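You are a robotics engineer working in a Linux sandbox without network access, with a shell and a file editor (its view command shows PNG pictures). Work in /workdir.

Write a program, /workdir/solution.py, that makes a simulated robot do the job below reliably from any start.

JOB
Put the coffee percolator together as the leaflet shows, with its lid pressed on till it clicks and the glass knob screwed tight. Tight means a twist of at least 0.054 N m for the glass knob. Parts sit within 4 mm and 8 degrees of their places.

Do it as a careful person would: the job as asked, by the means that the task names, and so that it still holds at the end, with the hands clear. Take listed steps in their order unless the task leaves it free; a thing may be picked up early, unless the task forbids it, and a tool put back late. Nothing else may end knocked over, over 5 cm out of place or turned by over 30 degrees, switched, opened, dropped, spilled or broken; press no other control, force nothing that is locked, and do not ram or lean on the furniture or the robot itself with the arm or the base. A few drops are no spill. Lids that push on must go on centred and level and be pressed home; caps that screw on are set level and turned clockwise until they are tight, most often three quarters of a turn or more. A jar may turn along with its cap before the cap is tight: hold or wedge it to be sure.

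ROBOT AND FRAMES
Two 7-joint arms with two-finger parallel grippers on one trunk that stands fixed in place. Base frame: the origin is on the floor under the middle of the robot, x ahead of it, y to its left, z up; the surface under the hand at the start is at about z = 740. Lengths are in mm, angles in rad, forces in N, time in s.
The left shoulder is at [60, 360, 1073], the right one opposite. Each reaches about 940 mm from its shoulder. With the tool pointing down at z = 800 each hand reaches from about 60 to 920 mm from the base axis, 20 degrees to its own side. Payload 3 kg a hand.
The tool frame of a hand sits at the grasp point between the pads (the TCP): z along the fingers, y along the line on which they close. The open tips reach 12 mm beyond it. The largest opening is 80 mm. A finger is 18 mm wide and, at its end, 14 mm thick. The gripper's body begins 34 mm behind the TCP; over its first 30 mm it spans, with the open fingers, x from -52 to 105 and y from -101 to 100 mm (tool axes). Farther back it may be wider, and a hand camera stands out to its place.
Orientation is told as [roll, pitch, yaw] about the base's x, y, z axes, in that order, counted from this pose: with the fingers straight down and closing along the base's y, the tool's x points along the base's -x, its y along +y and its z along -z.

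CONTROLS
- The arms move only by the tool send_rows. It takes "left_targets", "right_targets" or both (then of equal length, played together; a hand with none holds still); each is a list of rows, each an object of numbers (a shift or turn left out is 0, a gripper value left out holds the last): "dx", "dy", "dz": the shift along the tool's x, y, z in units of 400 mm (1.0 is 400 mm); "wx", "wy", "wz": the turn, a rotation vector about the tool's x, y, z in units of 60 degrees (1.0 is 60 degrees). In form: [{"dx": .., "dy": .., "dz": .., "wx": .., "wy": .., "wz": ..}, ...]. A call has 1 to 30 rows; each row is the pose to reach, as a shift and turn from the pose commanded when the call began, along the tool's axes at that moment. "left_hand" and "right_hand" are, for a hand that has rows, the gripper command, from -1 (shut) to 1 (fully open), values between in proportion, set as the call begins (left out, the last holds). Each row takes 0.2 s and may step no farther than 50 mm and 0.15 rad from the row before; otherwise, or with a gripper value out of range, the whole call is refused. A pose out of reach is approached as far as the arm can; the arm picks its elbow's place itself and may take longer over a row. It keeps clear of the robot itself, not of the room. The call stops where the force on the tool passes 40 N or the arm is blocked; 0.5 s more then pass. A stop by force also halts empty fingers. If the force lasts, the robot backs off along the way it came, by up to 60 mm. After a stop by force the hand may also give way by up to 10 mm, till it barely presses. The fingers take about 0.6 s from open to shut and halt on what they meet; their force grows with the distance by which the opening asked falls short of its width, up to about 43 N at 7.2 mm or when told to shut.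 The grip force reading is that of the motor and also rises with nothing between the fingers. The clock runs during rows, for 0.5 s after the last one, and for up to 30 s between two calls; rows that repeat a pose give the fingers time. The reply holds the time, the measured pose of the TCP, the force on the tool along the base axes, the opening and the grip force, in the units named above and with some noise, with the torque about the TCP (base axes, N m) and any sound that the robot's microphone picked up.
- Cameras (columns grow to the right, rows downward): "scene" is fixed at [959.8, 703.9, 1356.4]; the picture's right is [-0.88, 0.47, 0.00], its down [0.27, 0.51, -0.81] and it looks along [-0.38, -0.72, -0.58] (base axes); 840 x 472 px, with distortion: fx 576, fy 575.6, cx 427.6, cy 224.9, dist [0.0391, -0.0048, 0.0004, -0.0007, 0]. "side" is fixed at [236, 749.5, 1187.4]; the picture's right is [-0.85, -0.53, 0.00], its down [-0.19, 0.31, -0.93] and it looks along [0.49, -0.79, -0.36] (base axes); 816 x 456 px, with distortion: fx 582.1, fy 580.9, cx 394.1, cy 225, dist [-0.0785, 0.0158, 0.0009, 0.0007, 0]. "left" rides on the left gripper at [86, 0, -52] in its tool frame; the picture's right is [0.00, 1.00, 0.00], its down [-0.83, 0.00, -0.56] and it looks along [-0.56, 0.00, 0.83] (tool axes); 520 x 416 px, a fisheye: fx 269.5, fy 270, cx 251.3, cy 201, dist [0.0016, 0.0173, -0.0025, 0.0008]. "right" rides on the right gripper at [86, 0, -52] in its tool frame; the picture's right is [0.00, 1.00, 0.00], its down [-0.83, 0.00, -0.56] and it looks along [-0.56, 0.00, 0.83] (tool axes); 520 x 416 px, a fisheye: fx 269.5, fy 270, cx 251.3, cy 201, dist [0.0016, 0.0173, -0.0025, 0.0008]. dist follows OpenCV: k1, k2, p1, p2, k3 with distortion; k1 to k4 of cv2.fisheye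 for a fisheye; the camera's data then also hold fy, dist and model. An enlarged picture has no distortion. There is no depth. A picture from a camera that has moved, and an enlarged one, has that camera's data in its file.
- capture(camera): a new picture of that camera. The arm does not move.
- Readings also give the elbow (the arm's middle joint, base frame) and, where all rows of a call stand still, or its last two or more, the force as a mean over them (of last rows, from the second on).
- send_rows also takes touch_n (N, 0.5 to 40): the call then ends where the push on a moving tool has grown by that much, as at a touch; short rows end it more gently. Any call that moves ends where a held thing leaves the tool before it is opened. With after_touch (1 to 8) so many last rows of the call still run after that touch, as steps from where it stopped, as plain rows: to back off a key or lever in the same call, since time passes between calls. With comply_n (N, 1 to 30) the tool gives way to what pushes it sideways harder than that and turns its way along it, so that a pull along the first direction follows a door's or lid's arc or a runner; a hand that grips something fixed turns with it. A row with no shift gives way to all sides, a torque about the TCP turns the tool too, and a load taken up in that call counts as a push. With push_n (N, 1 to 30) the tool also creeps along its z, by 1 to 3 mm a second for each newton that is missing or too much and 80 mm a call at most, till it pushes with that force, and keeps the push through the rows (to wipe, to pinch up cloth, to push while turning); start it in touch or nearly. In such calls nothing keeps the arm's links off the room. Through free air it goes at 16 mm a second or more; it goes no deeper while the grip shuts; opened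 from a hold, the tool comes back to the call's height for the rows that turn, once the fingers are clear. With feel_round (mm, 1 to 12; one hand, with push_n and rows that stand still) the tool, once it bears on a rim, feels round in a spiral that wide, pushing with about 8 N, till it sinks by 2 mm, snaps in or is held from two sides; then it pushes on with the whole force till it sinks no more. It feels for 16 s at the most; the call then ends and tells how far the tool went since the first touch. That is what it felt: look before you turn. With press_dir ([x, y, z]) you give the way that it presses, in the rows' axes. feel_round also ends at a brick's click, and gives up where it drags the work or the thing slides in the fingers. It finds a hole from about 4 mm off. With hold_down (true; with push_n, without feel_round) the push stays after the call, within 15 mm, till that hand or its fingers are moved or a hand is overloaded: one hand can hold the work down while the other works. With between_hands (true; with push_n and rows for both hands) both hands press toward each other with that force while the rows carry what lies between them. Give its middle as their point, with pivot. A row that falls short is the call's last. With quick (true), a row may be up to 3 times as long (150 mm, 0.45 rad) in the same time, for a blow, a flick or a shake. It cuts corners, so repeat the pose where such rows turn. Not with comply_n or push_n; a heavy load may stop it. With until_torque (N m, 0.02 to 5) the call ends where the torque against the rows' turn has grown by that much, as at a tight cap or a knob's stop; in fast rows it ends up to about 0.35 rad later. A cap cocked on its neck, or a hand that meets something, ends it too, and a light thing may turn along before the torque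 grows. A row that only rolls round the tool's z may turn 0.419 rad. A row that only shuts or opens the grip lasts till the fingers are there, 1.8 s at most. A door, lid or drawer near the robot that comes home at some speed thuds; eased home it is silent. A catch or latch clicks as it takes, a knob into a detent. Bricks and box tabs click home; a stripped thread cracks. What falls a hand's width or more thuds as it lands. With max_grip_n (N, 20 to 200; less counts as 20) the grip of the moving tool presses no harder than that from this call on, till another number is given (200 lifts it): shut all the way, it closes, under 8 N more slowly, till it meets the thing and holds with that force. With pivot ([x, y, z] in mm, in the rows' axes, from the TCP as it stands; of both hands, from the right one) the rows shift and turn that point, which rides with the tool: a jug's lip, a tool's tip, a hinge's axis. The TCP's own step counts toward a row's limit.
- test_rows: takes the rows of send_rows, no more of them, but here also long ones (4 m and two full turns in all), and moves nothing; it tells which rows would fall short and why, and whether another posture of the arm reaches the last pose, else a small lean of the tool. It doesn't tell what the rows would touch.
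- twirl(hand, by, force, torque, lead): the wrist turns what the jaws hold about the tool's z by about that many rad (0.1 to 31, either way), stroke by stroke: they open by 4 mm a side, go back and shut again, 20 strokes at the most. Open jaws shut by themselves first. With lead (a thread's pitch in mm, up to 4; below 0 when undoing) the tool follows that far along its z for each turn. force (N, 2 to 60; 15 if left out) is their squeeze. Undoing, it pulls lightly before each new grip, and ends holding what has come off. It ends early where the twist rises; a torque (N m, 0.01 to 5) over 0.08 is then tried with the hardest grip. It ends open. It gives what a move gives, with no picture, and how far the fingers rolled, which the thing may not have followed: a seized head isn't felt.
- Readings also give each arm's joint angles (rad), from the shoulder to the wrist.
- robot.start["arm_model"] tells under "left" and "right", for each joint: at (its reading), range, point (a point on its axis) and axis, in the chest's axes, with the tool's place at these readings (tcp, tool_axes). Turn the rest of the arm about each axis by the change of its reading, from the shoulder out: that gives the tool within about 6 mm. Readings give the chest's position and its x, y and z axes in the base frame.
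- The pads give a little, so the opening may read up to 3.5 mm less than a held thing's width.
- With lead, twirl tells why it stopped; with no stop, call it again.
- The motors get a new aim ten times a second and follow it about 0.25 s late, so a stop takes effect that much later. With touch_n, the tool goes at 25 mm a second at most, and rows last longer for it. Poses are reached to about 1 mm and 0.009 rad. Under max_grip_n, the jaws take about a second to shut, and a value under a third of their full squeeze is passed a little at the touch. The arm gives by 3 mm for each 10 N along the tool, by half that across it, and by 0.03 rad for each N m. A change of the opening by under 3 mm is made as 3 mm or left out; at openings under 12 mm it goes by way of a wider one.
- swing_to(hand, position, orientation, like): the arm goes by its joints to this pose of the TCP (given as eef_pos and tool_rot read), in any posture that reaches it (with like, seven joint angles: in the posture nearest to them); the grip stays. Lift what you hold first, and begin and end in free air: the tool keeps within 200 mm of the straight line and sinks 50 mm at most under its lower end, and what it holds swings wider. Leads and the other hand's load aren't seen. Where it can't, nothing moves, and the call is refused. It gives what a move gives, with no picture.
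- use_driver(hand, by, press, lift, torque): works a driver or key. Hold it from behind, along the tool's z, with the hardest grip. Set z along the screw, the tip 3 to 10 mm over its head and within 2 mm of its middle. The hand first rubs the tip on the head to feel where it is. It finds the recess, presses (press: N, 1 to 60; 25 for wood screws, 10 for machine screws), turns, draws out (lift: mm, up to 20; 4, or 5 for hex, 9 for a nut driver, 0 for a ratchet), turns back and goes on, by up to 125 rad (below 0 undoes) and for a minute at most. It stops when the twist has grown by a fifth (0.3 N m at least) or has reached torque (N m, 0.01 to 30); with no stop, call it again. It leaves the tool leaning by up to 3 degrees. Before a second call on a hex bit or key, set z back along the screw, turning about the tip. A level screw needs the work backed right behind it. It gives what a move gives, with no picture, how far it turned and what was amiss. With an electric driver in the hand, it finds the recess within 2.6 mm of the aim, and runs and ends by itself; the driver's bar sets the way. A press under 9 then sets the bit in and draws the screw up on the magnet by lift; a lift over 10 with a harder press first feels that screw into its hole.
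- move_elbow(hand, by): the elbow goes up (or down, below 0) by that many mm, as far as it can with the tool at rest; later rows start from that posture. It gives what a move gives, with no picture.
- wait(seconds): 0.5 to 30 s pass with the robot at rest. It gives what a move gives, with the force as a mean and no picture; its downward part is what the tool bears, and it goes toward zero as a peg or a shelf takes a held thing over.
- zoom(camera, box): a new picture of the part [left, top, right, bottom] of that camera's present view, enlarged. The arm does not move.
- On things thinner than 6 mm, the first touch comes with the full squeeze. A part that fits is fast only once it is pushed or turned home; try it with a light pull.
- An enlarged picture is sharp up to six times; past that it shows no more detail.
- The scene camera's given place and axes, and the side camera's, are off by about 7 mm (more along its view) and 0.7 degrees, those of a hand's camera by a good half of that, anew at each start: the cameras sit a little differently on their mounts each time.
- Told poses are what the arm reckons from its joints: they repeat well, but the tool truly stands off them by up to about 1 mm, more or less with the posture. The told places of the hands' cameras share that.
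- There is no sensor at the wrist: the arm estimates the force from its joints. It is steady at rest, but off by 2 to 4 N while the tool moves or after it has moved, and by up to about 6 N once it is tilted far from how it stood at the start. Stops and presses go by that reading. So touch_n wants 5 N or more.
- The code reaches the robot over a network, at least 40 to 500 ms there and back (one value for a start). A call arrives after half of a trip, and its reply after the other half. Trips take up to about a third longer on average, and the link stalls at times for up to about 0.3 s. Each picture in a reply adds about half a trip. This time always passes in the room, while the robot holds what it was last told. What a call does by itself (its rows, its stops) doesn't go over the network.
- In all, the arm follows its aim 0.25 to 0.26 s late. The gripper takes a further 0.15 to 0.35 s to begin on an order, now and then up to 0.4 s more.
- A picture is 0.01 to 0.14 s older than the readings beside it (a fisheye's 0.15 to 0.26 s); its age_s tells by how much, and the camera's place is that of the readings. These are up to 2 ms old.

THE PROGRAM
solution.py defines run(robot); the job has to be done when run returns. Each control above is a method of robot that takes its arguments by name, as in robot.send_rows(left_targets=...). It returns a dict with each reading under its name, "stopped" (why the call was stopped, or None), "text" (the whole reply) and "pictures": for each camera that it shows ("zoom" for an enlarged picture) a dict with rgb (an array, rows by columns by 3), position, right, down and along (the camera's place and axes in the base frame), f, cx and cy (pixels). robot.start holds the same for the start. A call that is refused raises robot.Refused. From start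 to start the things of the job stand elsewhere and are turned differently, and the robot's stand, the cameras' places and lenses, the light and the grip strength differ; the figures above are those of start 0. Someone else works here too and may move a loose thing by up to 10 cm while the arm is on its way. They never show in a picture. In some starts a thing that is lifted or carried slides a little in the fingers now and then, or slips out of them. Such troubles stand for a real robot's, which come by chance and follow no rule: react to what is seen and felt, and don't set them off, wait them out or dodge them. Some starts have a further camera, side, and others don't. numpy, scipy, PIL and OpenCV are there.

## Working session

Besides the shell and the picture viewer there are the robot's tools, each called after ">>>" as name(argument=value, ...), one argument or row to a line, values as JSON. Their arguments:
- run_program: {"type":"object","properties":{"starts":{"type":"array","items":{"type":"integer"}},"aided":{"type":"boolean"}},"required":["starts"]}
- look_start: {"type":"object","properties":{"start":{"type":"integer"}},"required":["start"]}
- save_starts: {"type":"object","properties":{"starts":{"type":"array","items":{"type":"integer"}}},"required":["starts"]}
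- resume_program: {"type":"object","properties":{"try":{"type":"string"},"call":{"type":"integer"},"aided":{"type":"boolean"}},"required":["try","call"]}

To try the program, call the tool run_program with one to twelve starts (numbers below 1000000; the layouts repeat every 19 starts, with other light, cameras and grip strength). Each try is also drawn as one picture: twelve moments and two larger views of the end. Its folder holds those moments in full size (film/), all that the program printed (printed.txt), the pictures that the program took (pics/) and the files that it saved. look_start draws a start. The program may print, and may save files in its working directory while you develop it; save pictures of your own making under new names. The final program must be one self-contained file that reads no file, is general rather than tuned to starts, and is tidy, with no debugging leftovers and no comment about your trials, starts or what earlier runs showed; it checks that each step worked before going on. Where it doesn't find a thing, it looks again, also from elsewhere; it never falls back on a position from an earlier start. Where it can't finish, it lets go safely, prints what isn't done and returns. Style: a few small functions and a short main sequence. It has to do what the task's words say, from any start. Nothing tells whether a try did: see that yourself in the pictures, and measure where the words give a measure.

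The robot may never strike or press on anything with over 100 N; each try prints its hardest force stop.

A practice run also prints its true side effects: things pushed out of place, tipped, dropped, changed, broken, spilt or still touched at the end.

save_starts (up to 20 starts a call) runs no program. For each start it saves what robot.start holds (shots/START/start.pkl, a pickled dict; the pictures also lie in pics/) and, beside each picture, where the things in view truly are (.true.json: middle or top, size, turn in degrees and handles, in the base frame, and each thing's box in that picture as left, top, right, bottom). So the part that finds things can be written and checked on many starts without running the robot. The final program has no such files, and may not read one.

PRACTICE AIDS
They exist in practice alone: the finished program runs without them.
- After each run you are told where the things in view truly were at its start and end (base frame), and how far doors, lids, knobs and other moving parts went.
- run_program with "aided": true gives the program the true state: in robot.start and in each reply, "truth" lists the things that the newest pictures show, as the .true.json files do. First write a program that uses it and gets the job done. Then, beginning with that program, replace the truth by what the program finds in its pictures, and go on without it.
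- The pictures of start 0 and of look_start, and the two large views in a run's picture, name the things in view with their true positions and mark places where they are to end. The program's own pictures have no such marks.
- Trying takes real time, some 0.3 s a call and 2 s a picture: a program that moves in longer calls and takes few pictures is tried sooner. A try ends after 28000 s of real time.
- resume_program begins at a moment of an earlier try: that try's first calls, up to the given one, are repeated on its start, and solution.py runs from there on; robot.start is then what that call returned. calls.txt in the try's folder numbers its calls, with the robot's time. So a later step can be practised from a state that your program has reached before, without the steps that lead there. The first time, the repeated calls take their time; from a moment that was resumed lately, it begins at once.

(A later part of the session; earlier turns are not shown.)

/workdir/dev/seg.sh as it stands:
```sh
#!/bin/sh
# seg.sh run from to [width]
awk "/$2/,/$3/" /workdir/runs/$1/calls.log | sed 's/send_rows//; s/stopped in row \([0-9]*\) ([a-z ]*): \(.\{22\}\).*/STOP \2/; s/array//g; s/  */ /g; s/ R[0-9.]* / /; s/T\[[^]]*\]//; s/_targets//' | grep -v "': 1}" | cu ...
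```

>>> run_program(
  starts=[107,108,109,110,111,112,113,114,115,116,117,118],
  aided=true,
)

```text
start 107: the program ran to its end; ended at 841 s after 520 calls; force stops 0; side effects: none; picture: runs/025_start107/film.png
truly, at the start (base frame, mm): percolator pot middle [671.0, 142.0, 807.0], turned -147.0 degrees; pump stem middle [583.0, 441.0, 810.0], turned -91.0 degrees; coffee basket middle [707.0, 438.0, 767.0], turned -91.0 degrees; spreader plate middle [586.0, -101.0, 751.0], turned -92.0 degrees; percolator lid middle [715.0, -140.0, 760.0], turned -92.0 degrees; glass knob middle [616.0, -184.0, 761.0], turned 136.0 degrees; pump tray middle [645.0, 439.0, 745.0], turned -91.0 degrees; lid tray middle [653.0, -138.0, 745.0], turned -92.0 degrees
truly, at the end (base frame, mm): percolator pot middle [669.0, 142.0, 807.0], turned -169.0 degrees; pump stem middle [676.0, 142.0, 810.0], turned -114.0 degrees; coffee basket middle [676.0, 143.0, 829.0], turned -113.0 degrees; spreader plate middle [676.0, 143.0, 859.0], turned -66.0 degrees; percolator lid middle [676.0, 144.0, 883.0], turned -113.0 degrees; glass knob middle [676.0, 144.0, 908.0], turned 110.0 degrees; pump tray middle [645.0, 439.0, 745.0], turned -91.0 degrees
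PLAN {'pump stem': (2, 0.5569245143803344), 'spreader plate': (4, 0.704849556464912), 'glass knob': (2, 0.34311481172399605)} {'spreader plate': array([-76.97, -46.65,   0.  ])}
Done: calibrate the left camera
Done: calibrate the right camera
TEST DROP pump stem 2 [580.9 441.4 952.8]
Trying again: the pump stem slipped out of the fingers
Done: put in the pump stem
Done: put in the basket
TEST DROP spreader plate 4 [669.6 111.3 965.4]
Trying again: the spreader plate slipped out of the fingers
Trying again: the spreader plate is no longer where it was
TEST AIM OFF spreader plate [-76.97 -46.65   0.  ]
Trying again: the spreader plate stopped 19 mm off its seat
Done: put in the spreader plate
Done: put in the lid
Trying again: the glass knob is no longer where it was
TEST DROP glass knob 2 [ 681.5 -176.1  838. ]
Trying again: the glass knob slipped out of the fingers
top -7.3
top -0.1
Done: screw on the glass knob
real time 1785 cpu 41

start 108: the program ran to its end; ended at 877 s after 509 calls; force stops 0; side effects: none; picture: runs/025_start108/film.png
truly, at the start (base frame, mm): percolator pot middle [602.0, 58.0, 807.0], turned 3.0 degrees; pump stem middle [584.0, 337.0, 810.0], turned -106.0 degrees; coffee basket middle [703.0, 302.0, 767.0], turned -106.0 degrees; spreader plate middle [582.0, -187.0, 751.0], turned -86.0 degrees; percolator lid middle [714.0, -213.0, 760.0], turned -86.0 degrees; glass knob middle [537.0, -287.0, 761.0], turned -14.0 degrees; lid tray middle [652.0, -218.0, 745.0], turned -86.0 degrees; pump tray middle [644.0, 320.0, 745.0], turned -106.0 degrees
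truly, at the end (base frame, mm): percolator pot middle [604.0, 58.0, 807.0], turned -18.0 degrees; pump stem middle [596.0, 60.0, 810.0], turned -126.0 degrees; coffee basket middle [596.0, 60.0, 829.0], turned -143.0 degrees; spreader plate middle [596.0, 60.0, 859.0], turned -108.0 degrees; percolator lid middle [597.0, 60.0, 883.0], turned -111.0 degrees; glass knob middle [597.0, 60.0, 908.0], turned 178.0 degrees; pump tray middle [644.0, 320.0, 745.0], turned -106.0 degrees
PLAN {'basket': (4, 0.2223811847109528), 'spreader plate': (2, 0.36188518450300455), 'glass knob': (3, 0.6563492418245215)} {'pump stem': array([-2.21, -2.03,  0.  ])}
Done: calibrate the left camera
Done: calibrate the right camera
Trying again: the pump stem is no longer where it was
TEST AIM OFF pump stem [-2.21 -2.03  0.  ]
Done: put in the pump stem
TEST DROP basket 4 [594.1 145.7 991.4]
Trying again: the basket slipped out of the fingers
Done: put in the basket
TEST DROP spreader plate 2 [ 582.3 -186.9  833.3]
Trying again: the spreader plate slipped out of the fingers
Done: put in the spreader plate
Done: put in the lid
TEST DROP glass knob 3 [ 577.9 -127.4  998.7]
Trying again: the glass knob slipped out of the fingers
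top -8.7
top 0.2
Done: screw on the glass knob
real time 1822 cpu 44

start 109: the program ran to its end; ended at 666 s after 436 calls; force stops 0; side effects: none; picture: runs/025_start109/film.png
truly, at the start (base frame, mm): percolator pot middle [743.0, 35.0, 807.0], turned -108.0 degrees; pump stem middle [631.0, 265.0, 810.0], turned -89.0 degrees; coffee basket middle [755.0, 268.0, 767.0], turned -89.0 degrees; spreader plate middle [627.0, -240.0, 751.0], turned -90.0 degrees; percolator lid middle [757.0, -275.0, 760.0], turned -90.0 degrees; glass knob middle [606.0, -362.0, 761.0], turned 144.0 degrees; pump tray middle [693.0, 266.0, 745.0], turned -89.0 degrees; lid tray middle [695.0, -275.0, 745.0], turned -90.0 degrees
truly, at the end (base frame, mm): percolator pot middle [737.0, 36.0, 807.0], turned -128.0 degrees; pump stem middle [741.0, 41.0, 810.0], turned -109.0 degrees; coffee basket middle [742.0, 41.0, 829.0], turned -110.0 degrees; spreader plate middle [742.0, 41.0, 859.0], turned -111.0 degrees; percolator lid middle [741.0, 42.0, 883.0], turned -111.0 degrees; glass knob middle [741.0, 42.0, 908.0], turned 114.0 degrees
PLAN {'lid': (2, 0.23431639785101543), 'glass knob': (2, 0.9721822189403215)} {'basket': array([-2.42,  1.77,  0.  ])}
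Done: calibrate the left camera
Done: calibrate the right camera
Done: put in the pump stem
TEST AIM OFF basket [-2.42  1.77  0.  ]
Done: put in the basket
Done: put in the spreader plate
TEST DROP lid 2 [ 757.1 -275.8  826.4]
Trying again: the lid slipped out of the fingers
Done: put in the lid
TEST DROP glass knob 2 [ 605.5 -363.2  955.2]
Trying again: the glass knob slipped out of the fingers
top -9.2
top 0.6
Done: screw on the glass knob
real time 1553 cpu 29

start 110: the program ran to its end; ended at 1468 s after 901 calls; force stops 0; side effects: perc knob broken; picture: runs/025_start110/film.png
truly, at the start (base frame, mm): percolator pot middle [645.0, 158.0, 807.0], turned 119.0 degrees; pump stem middle [587.0, 420.0, 810.0], turned -87.0 degrees; coffee basket middle [711.0, 425.0, 767.0], turned -87.0 degrees; spreader plate middle [582.0, -89.0, 751.0], turned -94.0 degrees; percolator lid middle [708.0, -134.0, 760.0], turned -94.0 degrees; glass knob middle [520.0, -238.0, 758.0], turned -112.0 degrees; lid tray middle [647.0, -129.0, 745.0], turned -94.0 degrees; pump tray middle [649.0, 422.0, 745.0], turned -87.0 degrees
truly, at the end (base frame, mm): percolator pot middle [646.0, 158.0, 807.0], turned 119.0 degrees; pump stem middle [649.0, 152.0, 810.0], turned -86.0 degrees; coffee basket middle [648.0, 152.0, 829.0], turned -88.0 degrees; spreader plate middle [649.0, 151.0, 859.0], turned -92.0 degrees; percolator lid middle [649.0, 152.0, 883.0], turned -90.0 degrees; glass knob middle [-11146.0, -2156.0, -59994.0], turned 17.0 degrees; pump tray middle [649.0, 422.0, 745.0], turned -87.0 degrees
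truly, parts that move: kitchen scale tare button slides from 0 (shut) to 2 (open) mm: -0 at the start, -0 to -0 on the way, -0 at the end
PLAN {'glass knob': (2, 0.5217419578827889)} {'pump stem': array([-17.94,   8.85,   0.  ])}
Done: calibrate the left camera
Done: calibrate the right camera
TEST AIM OFF pump stem [-17.94   8.85   0.  ]
Trying again: the pump stem stopped 131 mm off its seat
Done: put in the pump stem
Done: put in the basket
Done: put in the spreader plate
Done: put in the lid
TEST DROP glass knob 2 [ 520.7 -239.   883.2]
Trying again: the glass knob slipped out of the fingers
top -7.8
Trying again: the fingers didn't get the glass knob
top -8.0
Trying again: the glass knob is no longer where it was
top -7.6
Trying again: the glass knob is nowhere to be seen
top -7.9
Trying again: the fingers didn't get the glass knob
top -8.3
Trying again: the fingers didn't get the glass knob
top -8.2
Trying again: the glass knob is nowhere to be seen
top -8.0
Trying again: the fingers didn't get the glass knob
top -7.7
Trying again: the glass knob is no longer where it was
top -7.9
Trying again: the left hand didn't get to its place
top -8.2
Trying again: the glass knob is nowhere to be seen
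top -8.2
Trying again: the fingers didn't get the glass knob
Not done: screw on the glass knob
real time 2743 cpu 143

start 111: the program ran to its end; ended at 717 s after 469 calls; force stops 0; side effects: none; picture: runs/025_start111/film.png
truly, at the start (base frame, mm): percolator pot middle [725.0, 37.0, 807.0], turned 67.0 degrees; pump stem middle [583.0, 312.0, 810.0], turned -86.0 degrees; coffee basket middle [706.0, 321.0, 767.0], turned -86.0 degrees; spreader plate middle [584.0, -172.0, 751.0], turned -86.0 degrees; percolator lid middle [716.0, -198.0, 760.0], turned -86.0 degrees; glass knob middle [464.0, -286.0, 757.0], turned 85.0 degrees; lid tray middle [654.0, -202.0, 745.0], turned -86.0 degrees; pump tray middle [644.0, 317.0, 745.0], turned -86.0 degrees
truly, at the end (base frame, mm): percolator pot middle [728.0, 37.0, 807.0], turned 38.0 degrees; pump stem middle [722.0, 33.0, 810.0], turned -114.0 degrees; coffee basket middle [722.0, 33.0, 829.0], turned -120.0 degrees; spreader plate middle [722.0, 33.0, 859.0], turned -120.0 degrees; percolator lid middle [722.0, 33.0, 883.0], turned 155.0 degrees; glass knob middle [722.0, 33.0, 908.0], turned 86.0 degrees; pump tray middle [644.0, 317.0, 745.0], turned -86.0 degrees
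PLAN {'lid': (3, 0.4633189373604758), 'glass knob': (2, 0.22832326042661943)} {'spreader plate': array([ -3.81, -89.92,   0.  ])}
Done: calibrate the left camera
Done: calibrate the right camera
Trying again: the pump stem is no longer where it was
Done: put in the pump stem
Trying again: the basket stopped 62 mm off its seat
Done: put in the basket
TEST AIM OFF spreader plate [ -3.81 -89.92   0.  ]
Trying again: the spreader plate stopped 22 mm off its seat
Done: put in the spreader plate
TEST DROP lid 3 [ 719.5 -143.5  977.3]
Trying again: the lid slipped out of the fingers
Done: put in the lid
TEST DROP glass knob 2 [ 464.3 -285.6  814.2]
Trying again: the glass knob slipped out of the fingers
top -8.4
top -0.4
Done: screw on the glass knob
real time 1761 cpu 37

start 112: the program ran to its end; ended at 5605 s after 2472 calls; force stops 0; side effects: none; picture: runs/025_start112/film.png
truly, at the start (base frame, mm): percolator pot middle [583.0, 144.0, 807.0], turned -39.0 degrees; pump stem middle [586.0, 438.0, 810.0], turned -90.0 degrees; coffee basket middle [710.0, 439.0, 767.0], turned -90.0 degrees; spreader plate middle [574.0, -133.0, 751.0], turned -86.0 degrees; percolator lid middle [706.0, -159.0, 760.0], turned -86.0 degrees; glass knob middle [530.0, -253.0, 761.0], turned -116.0 degrees; pump tray middle [648.0, 438.0, 745.0], turned -90.0 degrees; lid tray middle [645.0, -163.0, 745.0], turned -86.0 degrees
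truly, at the end (base frame, mm): percolator pot middle [583.0, 144.0, 807.0], turned -39.0 degrees; pump stem middle [694.0, 342.0, 764.0], turned -19.0 degrees; coffee basket middle [711.0, 439.0, 767.0], turned -89.0 degrees; spreader plate middle [574.0, -133.0, 751.0], turned -86.0 degrees; percolator lid middle [706.0, -159.0, 760.0], turned -86.0 degrees; glass knob middle [530.0, -253.0, 761.0], turned -116.0 degrees; pump tray middle [648.0, 438.0, 745.0], turned -90.0 degrees
PLAN {'pump stem': (4, 0.6079558537025391), 'spreader plate': (2, 0.3336557906700116), 'glass knob': (3, 0.8743265740856222)} {'pump stem': array([-5.95, -0.76,  0.  ])}
Done: calibrate the left camera
Done: calibrate the right camera
TEST DROP pump stem 4 [ 570.2  204.4 1028.5]
Trying again: the pump stem slipped out of the fingers
Trying again: the pump stem is nowhere to be seen
Trying again: the pump stem is nowhere to be seen
Trying again: the pump stem is nowhere to be seen
Trying again: the pump stem is nowhere to be seen
Trying again: the pump stem is nowhere to be seen
Trying again: the pump stem is nowhere to be seen
Trying again: the pump stem is nowhere to be seen
Trying again: the pump stem is nowhere to be seen
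Trying again: the pump stem is no longer where it was
Trying again: the pump stem is no longer where it was
Trying again: the pump stem is nowhere to be seen
Not done: put in the pump stem; put in the basket; put in the spreader plate; put in the lid; screw on the glass knob
real time 9901 cpu 1115

start 113: the program ran to its end; ended at 560 s after 388 calls; force stops 0; side effects: none; picture: runs/025_start113/film.png
truly, at the start (base frame, mm): percolator pot middle [627.0, -21.0, 807.0], turned 157.0 degrees; pump stem middle [589.0, 329.0, 810.0], turned -91.0 degrees; coffee basket middle [713.0, 327.0, 767.0], turned -91.0 degrees; spreader plate middle [586.0, -280.0, 751.0], turned -85.0 degrees; percolator lid middle [719.0, -303.0, 760.0], turned -85.0 degrees; glass knob middle [411.0, -319.0, 757.0], turned 167.0 degrees; lid tray middle [657.0, -309.0, 745.0], turned -85.0 degrees; pump tray middle [651.0, 328.0, 745.0], turned -91.0 degrees; percolator leaflet middle [922.0, -82.0, 873.0], turned -90.0 degrees
truly, at the end (base frame, mm): percolator pot middle [632.0, -19.0, 807.0], turned 136.0 degrees; pump stem middle [637.0, -24.0, 810.0], turned -112.0 degrees; coffee basket middle [637.0, -23.0, 829.0], turned -111.0 degrees; spreader plate middle [636.0, -24.0, 859.0], turned -110.0 degrees; percolator lid middle [638.0, -24.0, 883.0], turned -111.0 degrees; glass knob middle [638.0, -24.0, 908.0], turned 141.0 degrees; pump tray middle [651.0, 328.0, 745.0], turned -91.0 degrees; lid tray middle [657.0, -309.0, 745.0], turned -85.0 degrees
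truly, parts that move: brown shipping carton back wall turns from 90 (shut) to 0 (open) degrees: 178 at the start, 178 to 178 on the way, 178 at the end; brown shipping carton back bottom flap turns from 90 (shut) to 0 (open) degrees: 0 at the start, 0 to 0 on the way, 0 at the end
PLAN {'glass knob': (4, 0.6353111160567789)} {'pump stem': array([-2.2 ,  2.04,  0.  ])}
Done: calibrate the left camera
Done: calibrate the right camera
Trying again: the pump stem slipped out of the fingers
TEST AIM OFF pump stem [-2.2   2.04  0.  ]
Done: put in the pump stem
Done: put in the basket
Done: put in the spreader plate
Done: put in the lid
TEST DROP glass knob 4 [633.9 -53.  970.3]
Trying again: the glass knob slipped out of the fingers
top 4.2
top -0.2
Done: screw on the glass knob
real time 1355 cpu 27

start 114: the program ran to its end; ended at 803 s after 424 calls; force stops 0; side effects: none; picture: runs/025_start114/film.png
truly, at the start (base frame, mm): percolator pot middle [632.0, 116.0, 807.0], turned 159.0 degrees; pump stem middle [636.0, 326.0, 810.0], turned -91.0 degrees; coffee basket middle [760.0, 324.0, 767.0], turned -91.0 degrees; spreader plate middle [630.0, -162.0, 751.0], turned -95.0 degrees; percolator lid middle [756.0, -207.0, 760.0], turned -95.0 degrees; glass knob middle [630.0, -259.0, 761.0], turned -95.0 degrees; pump tray middle [698.0, 325.0, 745.0], turned -91.0 degrees; lid tray middle [695.0, -202.0, 745.0], turned -95.0 degrees
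truly, at the end (base frame, mm): percolator pot middle [641.0, 116.0, 807.0], turned 141.0 degrees; pump stem middle [646.0, 111.0, 810.0], turned -110.0 degrees; coffee basket middle [647.0, 111.0, 829.0], turned -108.0 degrees; spreader plate middle [647.0, 111.0, 859.0], turned -110.0 degrees; percolator lid middle [647.0, 111.0, 883.0], turned -109.0 degrees; glass knob middle [647.0, 111.0, 908.0], turned 176.0 degrees; pump tray middle [698.0, 325.0, 745.0], turned -91.0 degrees
PLAN {'basket': (2, 0.24113678772342817), 'glass knob': (3, 0.9076314231877551)} {'glass knob': array([-1.92, -2.31,  0.  ])}
Done: calibrate the left camera
Done: calibrate the right camera
Done: put in the pump stem
TEST DROP basket 2 [759.5 323.4 832.5]
Trying again: the basket slipped out of the fingers
Done: put in the basket
Done: put in the spreader plate
Done: put in the lid
TEST DROP glass knob 3 [ 638.7   -4.9 1018. ]
Trying again: the glass knob slipped out of the fingers
top -8.5
TEST AIM OFF glass knob [-1.92 -2.31  0.  ]
top -0.2
Done: screw on the glass knob
real time 1890 cpu 30

start 115: the program ran to its end; ended at 751 s after 467 calls; force stops 0; side effects: none; picture: runs/025_start115/film.png
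truly, at the start (base frame, mm): percolator pot middle [700.0, -47.0, 807.0], turned 160.0 degrees; pump stem middle [584.0, 206.0, 810.0], turned -88.0 degrees; coffee basket middle [708.0, 210.0, 767.0], turned -88.0 degrees; spreader plate middle [579.0, -286.0, 751.0], turned -88.0 degrees; percolator lid middle [710.0, -316.0, 760.0], turned -88.0 degrees; glass knob middle [622.0, -393.0, 761.0], turned 128.0 degrees; pump tray middle [646.0, 208.0, 745.0], turned -88.0 degrees; lid tray middle [648.0, -318.0, 745.0], turned -88.0 degrees
truly, at the end (base frame, mm): percolator pot middle [708.0, -41.0, 807.0], turned 137.0 degrees; pump stem middle [713.0, -48.0, 810.0], turned -112.0 degrees; coffee basket middle [713.0, -47.0, 829.0], turned -114.0 degrees; spreader plate middle [713.0, -47.0, 859.0], turned -114.0 degrees; percolator lid middle [714.0, -46.0, 883.0], turned -115.0 degrees; glass knob middle [714.0, -46.0, 908.0], turned 132.0 degrees; lid tray middle [648.0, -318.0, 745.0], turned -88.0 degrees
truly, parts that move: brown shipping carton back bottom flap turns from 90 (shut) to 0 (open) degrees: 0 at the start, 0 to 0 on the way, 0 at the end
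PLAN {'basket': (2, 0.5912388461699799), 'spreader plate': (2, 0.9322429893670154), 'lid': (3, 0.424344178423676), 'glass knob': (2, 0.07984480252701376)} {'basket': array([-49.77,   4.83,   0.  ])}
Done: calibrate the left camera
Done: calibrate the right camera
Done: put in the pump stem
TEST DROP basket 2 [707.2 210.9 897.3]
Trying again: the basket slipped out of the fingers
TEST AIM OFF basket [-49.77   4.83   0.  ]
Trying again: the basket stopped 69 mm off its seat
Done: put in the basket
TEST DROP spreader plate 2 [ 577.4 -284.8  956. ]
Trying again: the spreader plate slipped out of the fingers
Done: put in the spreader plate
TEST DROP lid 3 [ 708.5 -255.4  974.3]
Trying again: the lid slipped out of the fingers
Done: put in the lid
TEST DROP glass knob 2 [ 620.6 -392.4  818.2]
Trying again: the glass knob slipped out of the fingers
top -8.1
top 0.0
Done: screw on the glass knob
real time 1781 cpu 32

start 116: the program ran to its end; ended at 856 s after 474 calls; force stops 0; side effects: none; picture: runs/025_start116/film.png
truly, at the start (base frame, mm): percolator pot middle [762.0, 27.0, 807.0], turned -178.0 degrees; pump stem middle [639.0, 329.0, 810.0], turned -81.0 degrees; coffee basket middle [761.0, 348.0, 767.0], turned -81.0 degrees; spreader plate middle [627.0, -240.0, 751.0], turned -90.0 degrees; percolator lid middle [757.0, -275.0, 760.0], turned -90.0 degrees; glass knob middle [500.0, -307.0, 757.0], turned 85.0 degrees; pump tray middle [700.0, 339.0, 745.0], turned -81.0 degrees; lid tray middle [695.0, -275.0, 745.0], turned -90.0 degrees
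truly, at the end (base frame, mm): percolator pot middle [714.0, 84.0, 807.0], turned 154.0 degrees; pump stem middle [720.0, 80.0, 810.0], turned -102.0 degrees; coffee basket middle [720.0, 80.0, 829.0], turned -115.0 degrees; spreader plate middle [720.0, 80.0, 859.0], turned -117.0 degrees; percolator lid middle [721.0, 81.0, 883.0], turned -116.0 degrees; glass knob middle [721.0, 81.0, 908.0], turned 92.0 degrees; pump tray middle [700.0, 339.0, 745.0], turned -81.0 degrees
PLAN {'basket': (2, 0.14229074682651977), 'lid': (2, 0.8374913255987259), 'glass knob': (2, 0.0947264878630244)} {'pump stem': array([-2.73, -1.24,  0.  ])}
Done: calibrate the left camera
Done: calibrate the right camera
Trying again: the left hand met something on its way
TEST AIM OFF pump stem [-2.73 -1.24  0.  ]
Done: put in the pump stem
TEST DROP basket 2 [761.8 347.9 831.7]
Trying again: the basket slipped out of the fingers
Done: put in the basket
Done: put in the spreader plate
TEST DROP lid 2 [ 756.1 -274.8  933.8]
Trying again: the lid slipped out of the fingers
Done: put in the lid
TEST DROP glass knob 2 [ 500.9 -307.2  812.2]
Trying again: the glass knob slipped out of the fingers
top -8.0
top -0.2
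Done: screw on the glass knob
real time 1926 cpu 35

start 117: the program ran to its end; ended at 751 s after 463 calls; force stops 0; side effects: none; picture: runs/025_start117/film.png
truly, at the start (base frame, mm): percolator pot middle [630.0, 134.0, 807.0], turned -140.0 degrees; pump stem middle [636.0, 388.0, 810.0], turned -76.0 degrees; coffee basket middle [757.0, 419.0, 767.0], turned -76.0 degrees; spreader plate middle [621.0, -119.0, 751.0], turned -85.0 degrees; percolator lid middle [753.0, -141.0, 760.0], turned -85.0 degrees; glass knob middle [629.0, -294.0, 757.0], turned 31.0 degrees; lid tray middle [692.0, -147.0, 745.0], turned -85.0 degrees; pump tray middle [696.0, 403.0, 745.0], turned -76.0 degrees
truly, at the end (base frame, mm): percolator pot middle [648.0, 121.0, 807.0], turned 161.0 degrees; pump stem middle [654.0, 118.0, 810.0], turned -134.0 degrees; coffee basket middle [653.0, 117.0, 829.0], turned -135.0 degrees; spreader plate middle [653.0, 117.0, 859.0], turned -149.0 degrees; percolator lid middle [655.0, 118.0, 883.0], turned -151.0 degrees; glass knob middle [655.0, 118.0, 908.0], turned -122.0 degrees; pump tray middle [696.0, 403.0, 745.0], turned -76.0 degrees
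truly, parts that move: brown shipping carton right bottom flap turns from 90 (shut) to 0 (open) degrees: -0 at the start, -0 to -0 on the way, -0 at the end; brown shipping carton back bottom flap turns from 90 (shut) to 0 (open) degrees: 0 at the start, 0 to 0 on the way, 0 at the end
PLAN {'spreader plate': (2, 0.6284152205608232), 'glass knob': (3, 0.8174911481562228)} {'spreader plate': array([-26.34,  86.06,   0.  ])}
Done: calibrate the left camera
Done: calibrate the right camera
Done: put in the pump stem
Done: put in the basket
TEST DROP spreader plate 2 [ 620.7 -119.6  906.6]
Trying again: the spreader plate slipped out of the fingers
TEST AIM OFF spreader plate [-26.34  86.06   0.  ]
Trying again: the spreader plate stopped 20 mm off its seat
Done: put in the spreader plate
Done: put in the lid
TEST DROP glass knob 3 [ 631.5  -43.5 1007.3]
Trying again: the glass knob slipped out of the fingers
top -8.0
top 0.4
Done: screw on the glass knob
real time 1688 cpu 34

start 118: the program ran to its end; ended at 1290 s after 657 calls; force stops 0; side effects: none; picture: runs/025_start118/film.png
truly, at the start (base frame, mm): percolator pot middle [683.0, 116.0, 807.0], turned 107.0 degrees; pump stem middle [584.0, 399.0, 810.0], turned -98.0 degrees; coffee basket middle [707.0, 382.0, 767.0], turned -98.0 degrees; spreader plate middle [582.0, -113.0, 751.0], turned -91.0 degrees; percolator lid middle [711.0, -151.0, 760.0], turned -91.0 degrees; glass knob middle [536.0, -206.0, 761.0], turned -108.0 degrees; lid tray middle [649.0, -149.0, 745.0], turned -91.0 degrees; pump tray middle [645.0, 390.0, 745.0], turned -98.0 degrees
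truly, at the end (base frame, mm): percolator pot middle [683.0, 116.0, 807.0], turned 107.0 degrees; pump stem middle [685.0, 108.0, 810.0], turned -104.0 degrees; coffee basket middle [685.0, 108.0, 829.0], turned -91.0 degrees; spreader plate middle [683.0, 74.0, 883.0], turned -89.0 degrees; percolator lid middle [711.0, -151.0, 760.0], turned -91.0 degrees; glass knob middle [536.0, -206.0, 761.0], turned -108.0 degrees; pump tray middle [646.0, 391.0, 745.0], turned -98.0 degrees
PLAN {'spreader plate': (4, 0.4445798500308392), 'glass knob': (2, 0.4106417693414043)} {'glass knob': array([-11.87, -16.1 ,   0.  ])}
Done: calibrate the left camera
Done: calibrate the right camera
Done: put in the pump stem
Trying again: the basket slipped out of the fingers
Done: put in the basket
TEST DROP spreader plate 4 [683.9  50.4 978.6]
Trying again: the spreader plate slipped out of the fingers
Trying again: the spreader plate is nowhere to be seen
Trying again: the spreader plate is no longer where it was
Trying again: the spreader plate is no longer where it was
Trying again: the spreader plate is nowhere to be seen
Trying again: the spreader plate is no longer where it was
Trying again: the spreader plate is no longer where it was
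Trying again: the spreader plate is nowhere to be seen
Trying again: the spreader plate is no longer where it was
Trying again: the spreader plate is no longer where it was
Trying again: the spreader plate is nowhere to be seen
Trying again: the spreader plate is no longer where it was
Not done: put in the spreader plate; put in the lid; screw on the glass knob
real time 2247 cpu 48
```

```bash
cd /workdir; dev/seg.sh 025_start118 'TEST DROP' 'xxx' 330 | awk '/FIT .* spreader|TEST|>>/' | cut -c1-220 | head -34; echo; dev/seg.sh 025_start112 'TEST DROP' 'xxx' 330 | awk '/FIT .* pump|TEST|>>/' | cut -c1-200 | head -42
```

```text
>> TEST DROP spreader plate 4 [683.9 50.4 978.6]
>> Trying again: the spreader plate slipped out of the fingers
 FIT recognise spreader plate [0.19, 0.17] ('None', ([561., -92., 744.])) truth [683. 74. 874.] t2 y-89.0
 FIT recognise spreader plate [0.3, 0.23] ('None', ([ 698., -154., 744.])) truth [683. 74. 874.] t2 y-89.0
 FIT recognise spreader plate [0.13, 0.12] ('None', ([804., -12., 744.])) truth [683. 74. 874.] t2 y-89.0
 FIT recognise spreader plate [0.34, 0.28] ('None', ([882., 198., 744.])) truth [683. 74. 874.] t2 y-89.0
 FIT recognise spreader plate [0.41, 0.39] ('None', ([684., 103., 856.])) truth [683. 74. 874.] t2 y-89.0
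 FIT recognise spreader plate [0.42, 0.4] ('None', ([688., 112., 879.])) truth [683. 74. 874.] t2 y-89.0
 FIT recognise spreader plate [0.2, 0.2] ('None', ([ 703., -146., 744.])) truth [683. 74. 874.] t2 y-89.0
 FIT recognise spreader plate [0.17, 0.17] ('None', ([791., 147., 744.])) truth [683. 74. 874.] t2 y-89.0
 FIT recognise spreader plate [0.25, 0.24] ('None', ([880., 219., 744.])) truth [683. 74. 874.] t2 y-89.0
 FIT recognise spreader plate [0.24, 0.23] ('None', ([ 699., -151., 744.])) truth [683. 74. 874.] t2 y-89.0
 FIT recognise spreader plate [0.13, 0.11] ('None', ([ 621., -688., 744.])) truth [683. 74. 874.] t2 y-89.0
 FIT recognise spreader plate [0.12, 0.1] ('None', ([ 298., -641., 744.])) truth [683. 74. 874.] t2 y-89.0
 FIT recognise spreader plate [0.22, 0.19] ('None', ([ 706., -146., 744.])) truth [683. 74. 874.] t2 y-89.0
 FIT recognise spreader plate [0.14, 0.14] ('None', ([728., -1., 744.])) truth [683. 74. 874.] t2 y-89.0
 FIT recognise spreader plate [0.12, 0.12] ('None', ([647., 40., 744.])) truth [683. 74. 874.] t2 y-89.0
 FIT recognise spreader plate [0.2, 0.22] ('None', ([ 700., -150., 744.])) truth [683. 74. 874.] t2 y-89.0
 FIT recognise spreader plate [0.32, 0.28] ('None', ([883., 199., 744.])) truth [683. 74. 874.] t2 y-89.0
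 FIT recognise spreader plate [0.21, 0.22] ('None', ([ 736., -131., 744.])) truth [683. 74. 874.] t2 y-89.0
>> Trying again: the spreader plate is nowhere to be seen
 FIT recognise spreader plate [0.18, 0.18] ('None', ([561., -92., 744.])) truth [683. 74. 874.] t2 y-89.0
 FIT recognise spreader plate [0.27, 0.23] ('None', ([ 700., -149., 744.])) truth [683. 74. 874.] t2 y-89.0
 FIT recognise spreader plate [0.11, 0.13] ('None', ([800., -9., 744.])) truth [683. 74. 874.] t2 y-89.0
 FIT recognise spreader plate [0.34, 0.28] ('None', ([882., 198., 744.])) truth [683. 74. 874.] t2 y-89.0
 FIT recognise spreader plate [0.44, 0.39] (([682.1, 103.3, 861. ]), ([11.7, 2.8, 99.3])) [[0.4, 0.2]] truth [683. 74. 874.] t2 y-89.0
 FIT grip spreader plate [0.32] ('None', ([682., 103., 861.])) truth [683. 74. 874.] t2 y-89.0
>> Trying again: the spreader plate is no longer where it was
 FIT recognise spreader plate [0.46, 0.4] (([682.3, 103.3, 860. ]), ([11.4, 3.4, 99.3])) [[0.4, 0.2]] truth [683. 74. 874.] t2 y-89.0
 FIT grip spreader plate [0.39] ('None', ([682., 103., 860.])) truth [683. 74. 874.] t2 y-89.0
>> Trying again: the spreader plate is no longer where it was
 FIT recognise spreader plate [0.44, 0.42] (([682.7, 103.3, 859.4]), ([10. , 2.8, 99.5])) [[0.4, 0.1]] truth [683. 74. 874.] t2 y-89.0
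 FIT recognise spreader plate [0.32, 0.24] ('None', ([ 698., -152., 744.])) truth [683. 74. 874.] t2 y-89.0
 FIT recognise spreader plate [0.12, 0.14] ('None', ([804., -11., 744.])) truth [683. 74. 874.] t2 y-89.0

>> TEST DROP pump stem 4 [ 570.2 204.4 1028.5]
>> Trying again: the pump stem slipped out of the fingers
 FIT recognise pump stem [0.06, 0.06, 0.07, 0.06, 0.19, 0.17] ('None', ([607., 456., 744.])) truth [577. 192. 875.] t0 y-91.0
 FIT recognise pump stem [0.24, 0.22, 0.35, 0.31, 0.32, 0.31] ('None', ([ 575., -132., 744.])) truth [577. 192. 875.] t0 y-91.0
 FIT recognise pump stem [0.04, 0.04, 0.05, 0.04, 0.18, 0.12] ('None', ([877., 306., 744.])) truth [577. 192. 875.] t0 y-91.0
 FIT recognise pump stem [0.08, 0.06, 0.07, 0.07, 0.13, 0.12] ('None', ([655., 162., 744.])) truth [577. 192. 875.] t0 y-91.0
 FIT recognise pump stem [0.1, 0.08, 0.12, 0.12, 0.15, 0.15] ('None', ([631., 155., 744.])) truth [577. 192. 875.] t0 y-91.0
 FIT recognise pump stem [0.06, 0.06, 0.1, 0.08, 0.28, 0.26] ('None', ([613., 211., 744.])) truth [577. 192. 875.] t0 y-91.0
 FIT recognise pump stem [0.06, 0.05, 0.06, 0.05, 0.18, 0.18] ('None', ([692., 67., 744.])) truth [577. 192. 875.] t0 y-91.0
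 FIT recognise pump stem [0.1, 0.11, 0.13, 0.12, 0.18, 0.18] ('None', ([592., 147., 748.])) truth [577. 192. 875.] t0 y-91.0
 FIT recognise pump stem [0.18, 0.18, 0.22, 0.23, 0.22, 0.21] ('None', ([573., 141., 879.])) truth [577. 192. 875.] t0 y-91.0
 FIT recognise pump stem [0.32, 0.24, 0.34, 0.29, 0.27, 0.25] ('None', ([ 575., -132., 744.])) truth [577. 192. 875.] t0 y-91.0
 FIT recognise pump stem [0.14, 0.11, 0.19, 0.18, 0.2, 0.19] ('None', ([860., 99., 744.])) truth [577. 192. 875.] t0 y-91.0
 FIT recognise pump stem [0.1, 0.11, 0.17, 0.14, 0.18, 0.17] ('None', ([813., -46., 744.])) truth [577. 192. 875.] t0 y-91.0
 FIT recognise pump stem [0.15, 0.14, 0.17, 0.16, 0.23, 0.22] ('None', ([ 695., -151., 744.])) truth [577. 192. 875.] t0 y-91.0
 FIT recognise pump stem [0.07, 0.07, 0.07, 0.06, 0.26, 0.26] ('None', ([571., 30., 744.])) truth [577. 192. 875.] t0 y-91.0
 FIT recognise pump stem [0.04, 0.04, 0.08, 0.08, 0.13, 0.13] ('None', ([689., 109., 744.])) truth [577. 192. 875.] t0 y-91.0
 FIT recognise pump stem [0.1, 0.1, 0.12, 0.12, 0.2, 0.2] ('None', ([743., 523., 744.])) truth [577. 192. 875.] t0 y-91.0
 FIT recognise pump stem [0.11, 0.11, 0.14, 0.13, 0.23, 0.23] ('None', ([767., 375., 744.])) truth [577. 192. 875.] t0 y-91.0
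 FIT recognise pump stem [0.08, 0.08, 0.09, 0.09, 0.24, 0.22] ('None', ([779., 373., 744.])) truth [577. 192. 875.] t0 y-91.0
 FIT recognise pump stem [0.27, 0.22, 0.42, 0.28, 0.39, 0.39] ('None', ([674., 449., 744.])) truth [577. 192. 875.] t0 y-91.0
 FIT recognise pump stem [0.26, 0.21, 0.41, 0.3, 0.29, 0.28] ('None', ([661., 449., 744.])) truth [577. 192. 875.] t0 y-91.0
 FIT recognise pump stem [0.27, 0.2, 0.42, 0.29, 0.36, 0.35] (([696.2, 436.4, 747.6]), ([-25.5, -7.3, 96.4])) [[0.7, 0.3, 0.3, 0.3], [0.5, 0.3, 0.0, 0.0]] truth [577. 192. 875.] t0 y-91.0
 FIT recognise pump stem [0.3, 0.25, 0.29, 0.27, 0.35, 0.35] ('None', ([673., 436., 744.])) truth [577. 192. 875.] t0 y-91.0
 FIT recognise pump stem [0.18, 0.17, 0.17, 0.13, 0.23, 0.23] ('None', ([636., 88., 744.])) truth [586. 188. 875.] t0 y-84.0
 FIT recognise pump stem [0.05, 0.06, 0.09, 0.08, 0.21, 0.21] ('None', ([773., 256., 744.])) truth [586. 188. 875.] t0 y-84.0
 FIT recognise pump stem [0.25, 0.24, 0.34, 0.33, 0.33, 0.31] ('None', ([ 575., -131., 744.])) truth [586. 188. 875.] t0 y-84.0
 FIT recognise pump stem [0.33, 0.34, 0.33, 0.32, 0.26, 0.26] ('None', ([ 572., -132., 744.])) truth [586. 188. 875.] t0 y-84.0
 FIT recognise pump stem [0.05, 0.04, 0.09, 0.07, 0.11, 0.11] ('None', ([654., 152., 744.])) truth [586. 188. 875.] t0 y-84.0
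 FIT recognise pump stem [0.06, 0.05, 0.06, 0.06, 0.18, 0.15] ('None', ([696., 175., 744.])) truth [586. 188. 875.] t0 y-84.0
 FIT recognise pump stem [0.35, 0.28, 0.37, 0.36, 0.38, 0.38] ('None', ([679., 434., 744.])) truth [586. 188. 875.] t0 y-84.0
 FIT recognise pump stem [0.13, 0.12, 0.18, 0.19, 0.22, 0.2] ('None', ([639., 93., 744.])) truth [586. 188. 875.] t0 y-84.0
 FIT recognise pump stem [0.11, 0.1, 0.15, 0.14, 0.24, 0.23] ('None', ([856., 188., 744.])) truth [586. 188. 875.] t0 y-84.0
 FIT recognise pump stem [0.28, 0.18, 0.37, 0.35, 0.25, 0.25] ('None', ([ 579., -131., 744.])) truth [586. 188. 875.] t0 y-84.0
 FIT recognise pump stem [0.07, 0.03, 0.09, 0.08, 0.26, 0.22] ('None', ([ 717., -326., 744.])) truth [586. 188. 875.] t0 y-84.0
 FIT recognise pump stem [0.09, 0.07, 0.11, 0.12, 0.26, 0.26] ('None', ([684., -66., 744.])) truth [586. 188. 875.] t0 y-84.0
>> Trying again: the pump stem is nowhere to be seen
 FIT recognise pump stem [0.05, 0.04, 0.07, 0.07, 0.21, 0.16] ('None', ([604., 456., 744.])) truth [586. 188. 875.] t0 y-84.0
 FIT recognise pump stem [0.08, 0.07, 0.14, 0.14, 0.18, 0.18] ('None', ([623., 153., 744.])) truth [586. 188. 875.] t0 y-84.0
 FIT recognise pump stem [0.04, 0.04, 0.04, 0.04, 0.17, 0.12] ('None', ([890., 305., 744.])) truth [586. 188. 875.] t0 y-84.0
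 FIT recognise pump stem [0.23, 0.2, 0.34, 0.34, 0.33, 0.31] ('None', ([ 575., -132., 744.])) truth [586. 188. 875.] t0 y-84.0
 FIT recognise pump stem [0.08, 0.06, 0.09, 0.09, 0.14, 0.14] ('None', ([653., 167., 744.])) truth [586. 188. 875.] t0 y-84.0
```

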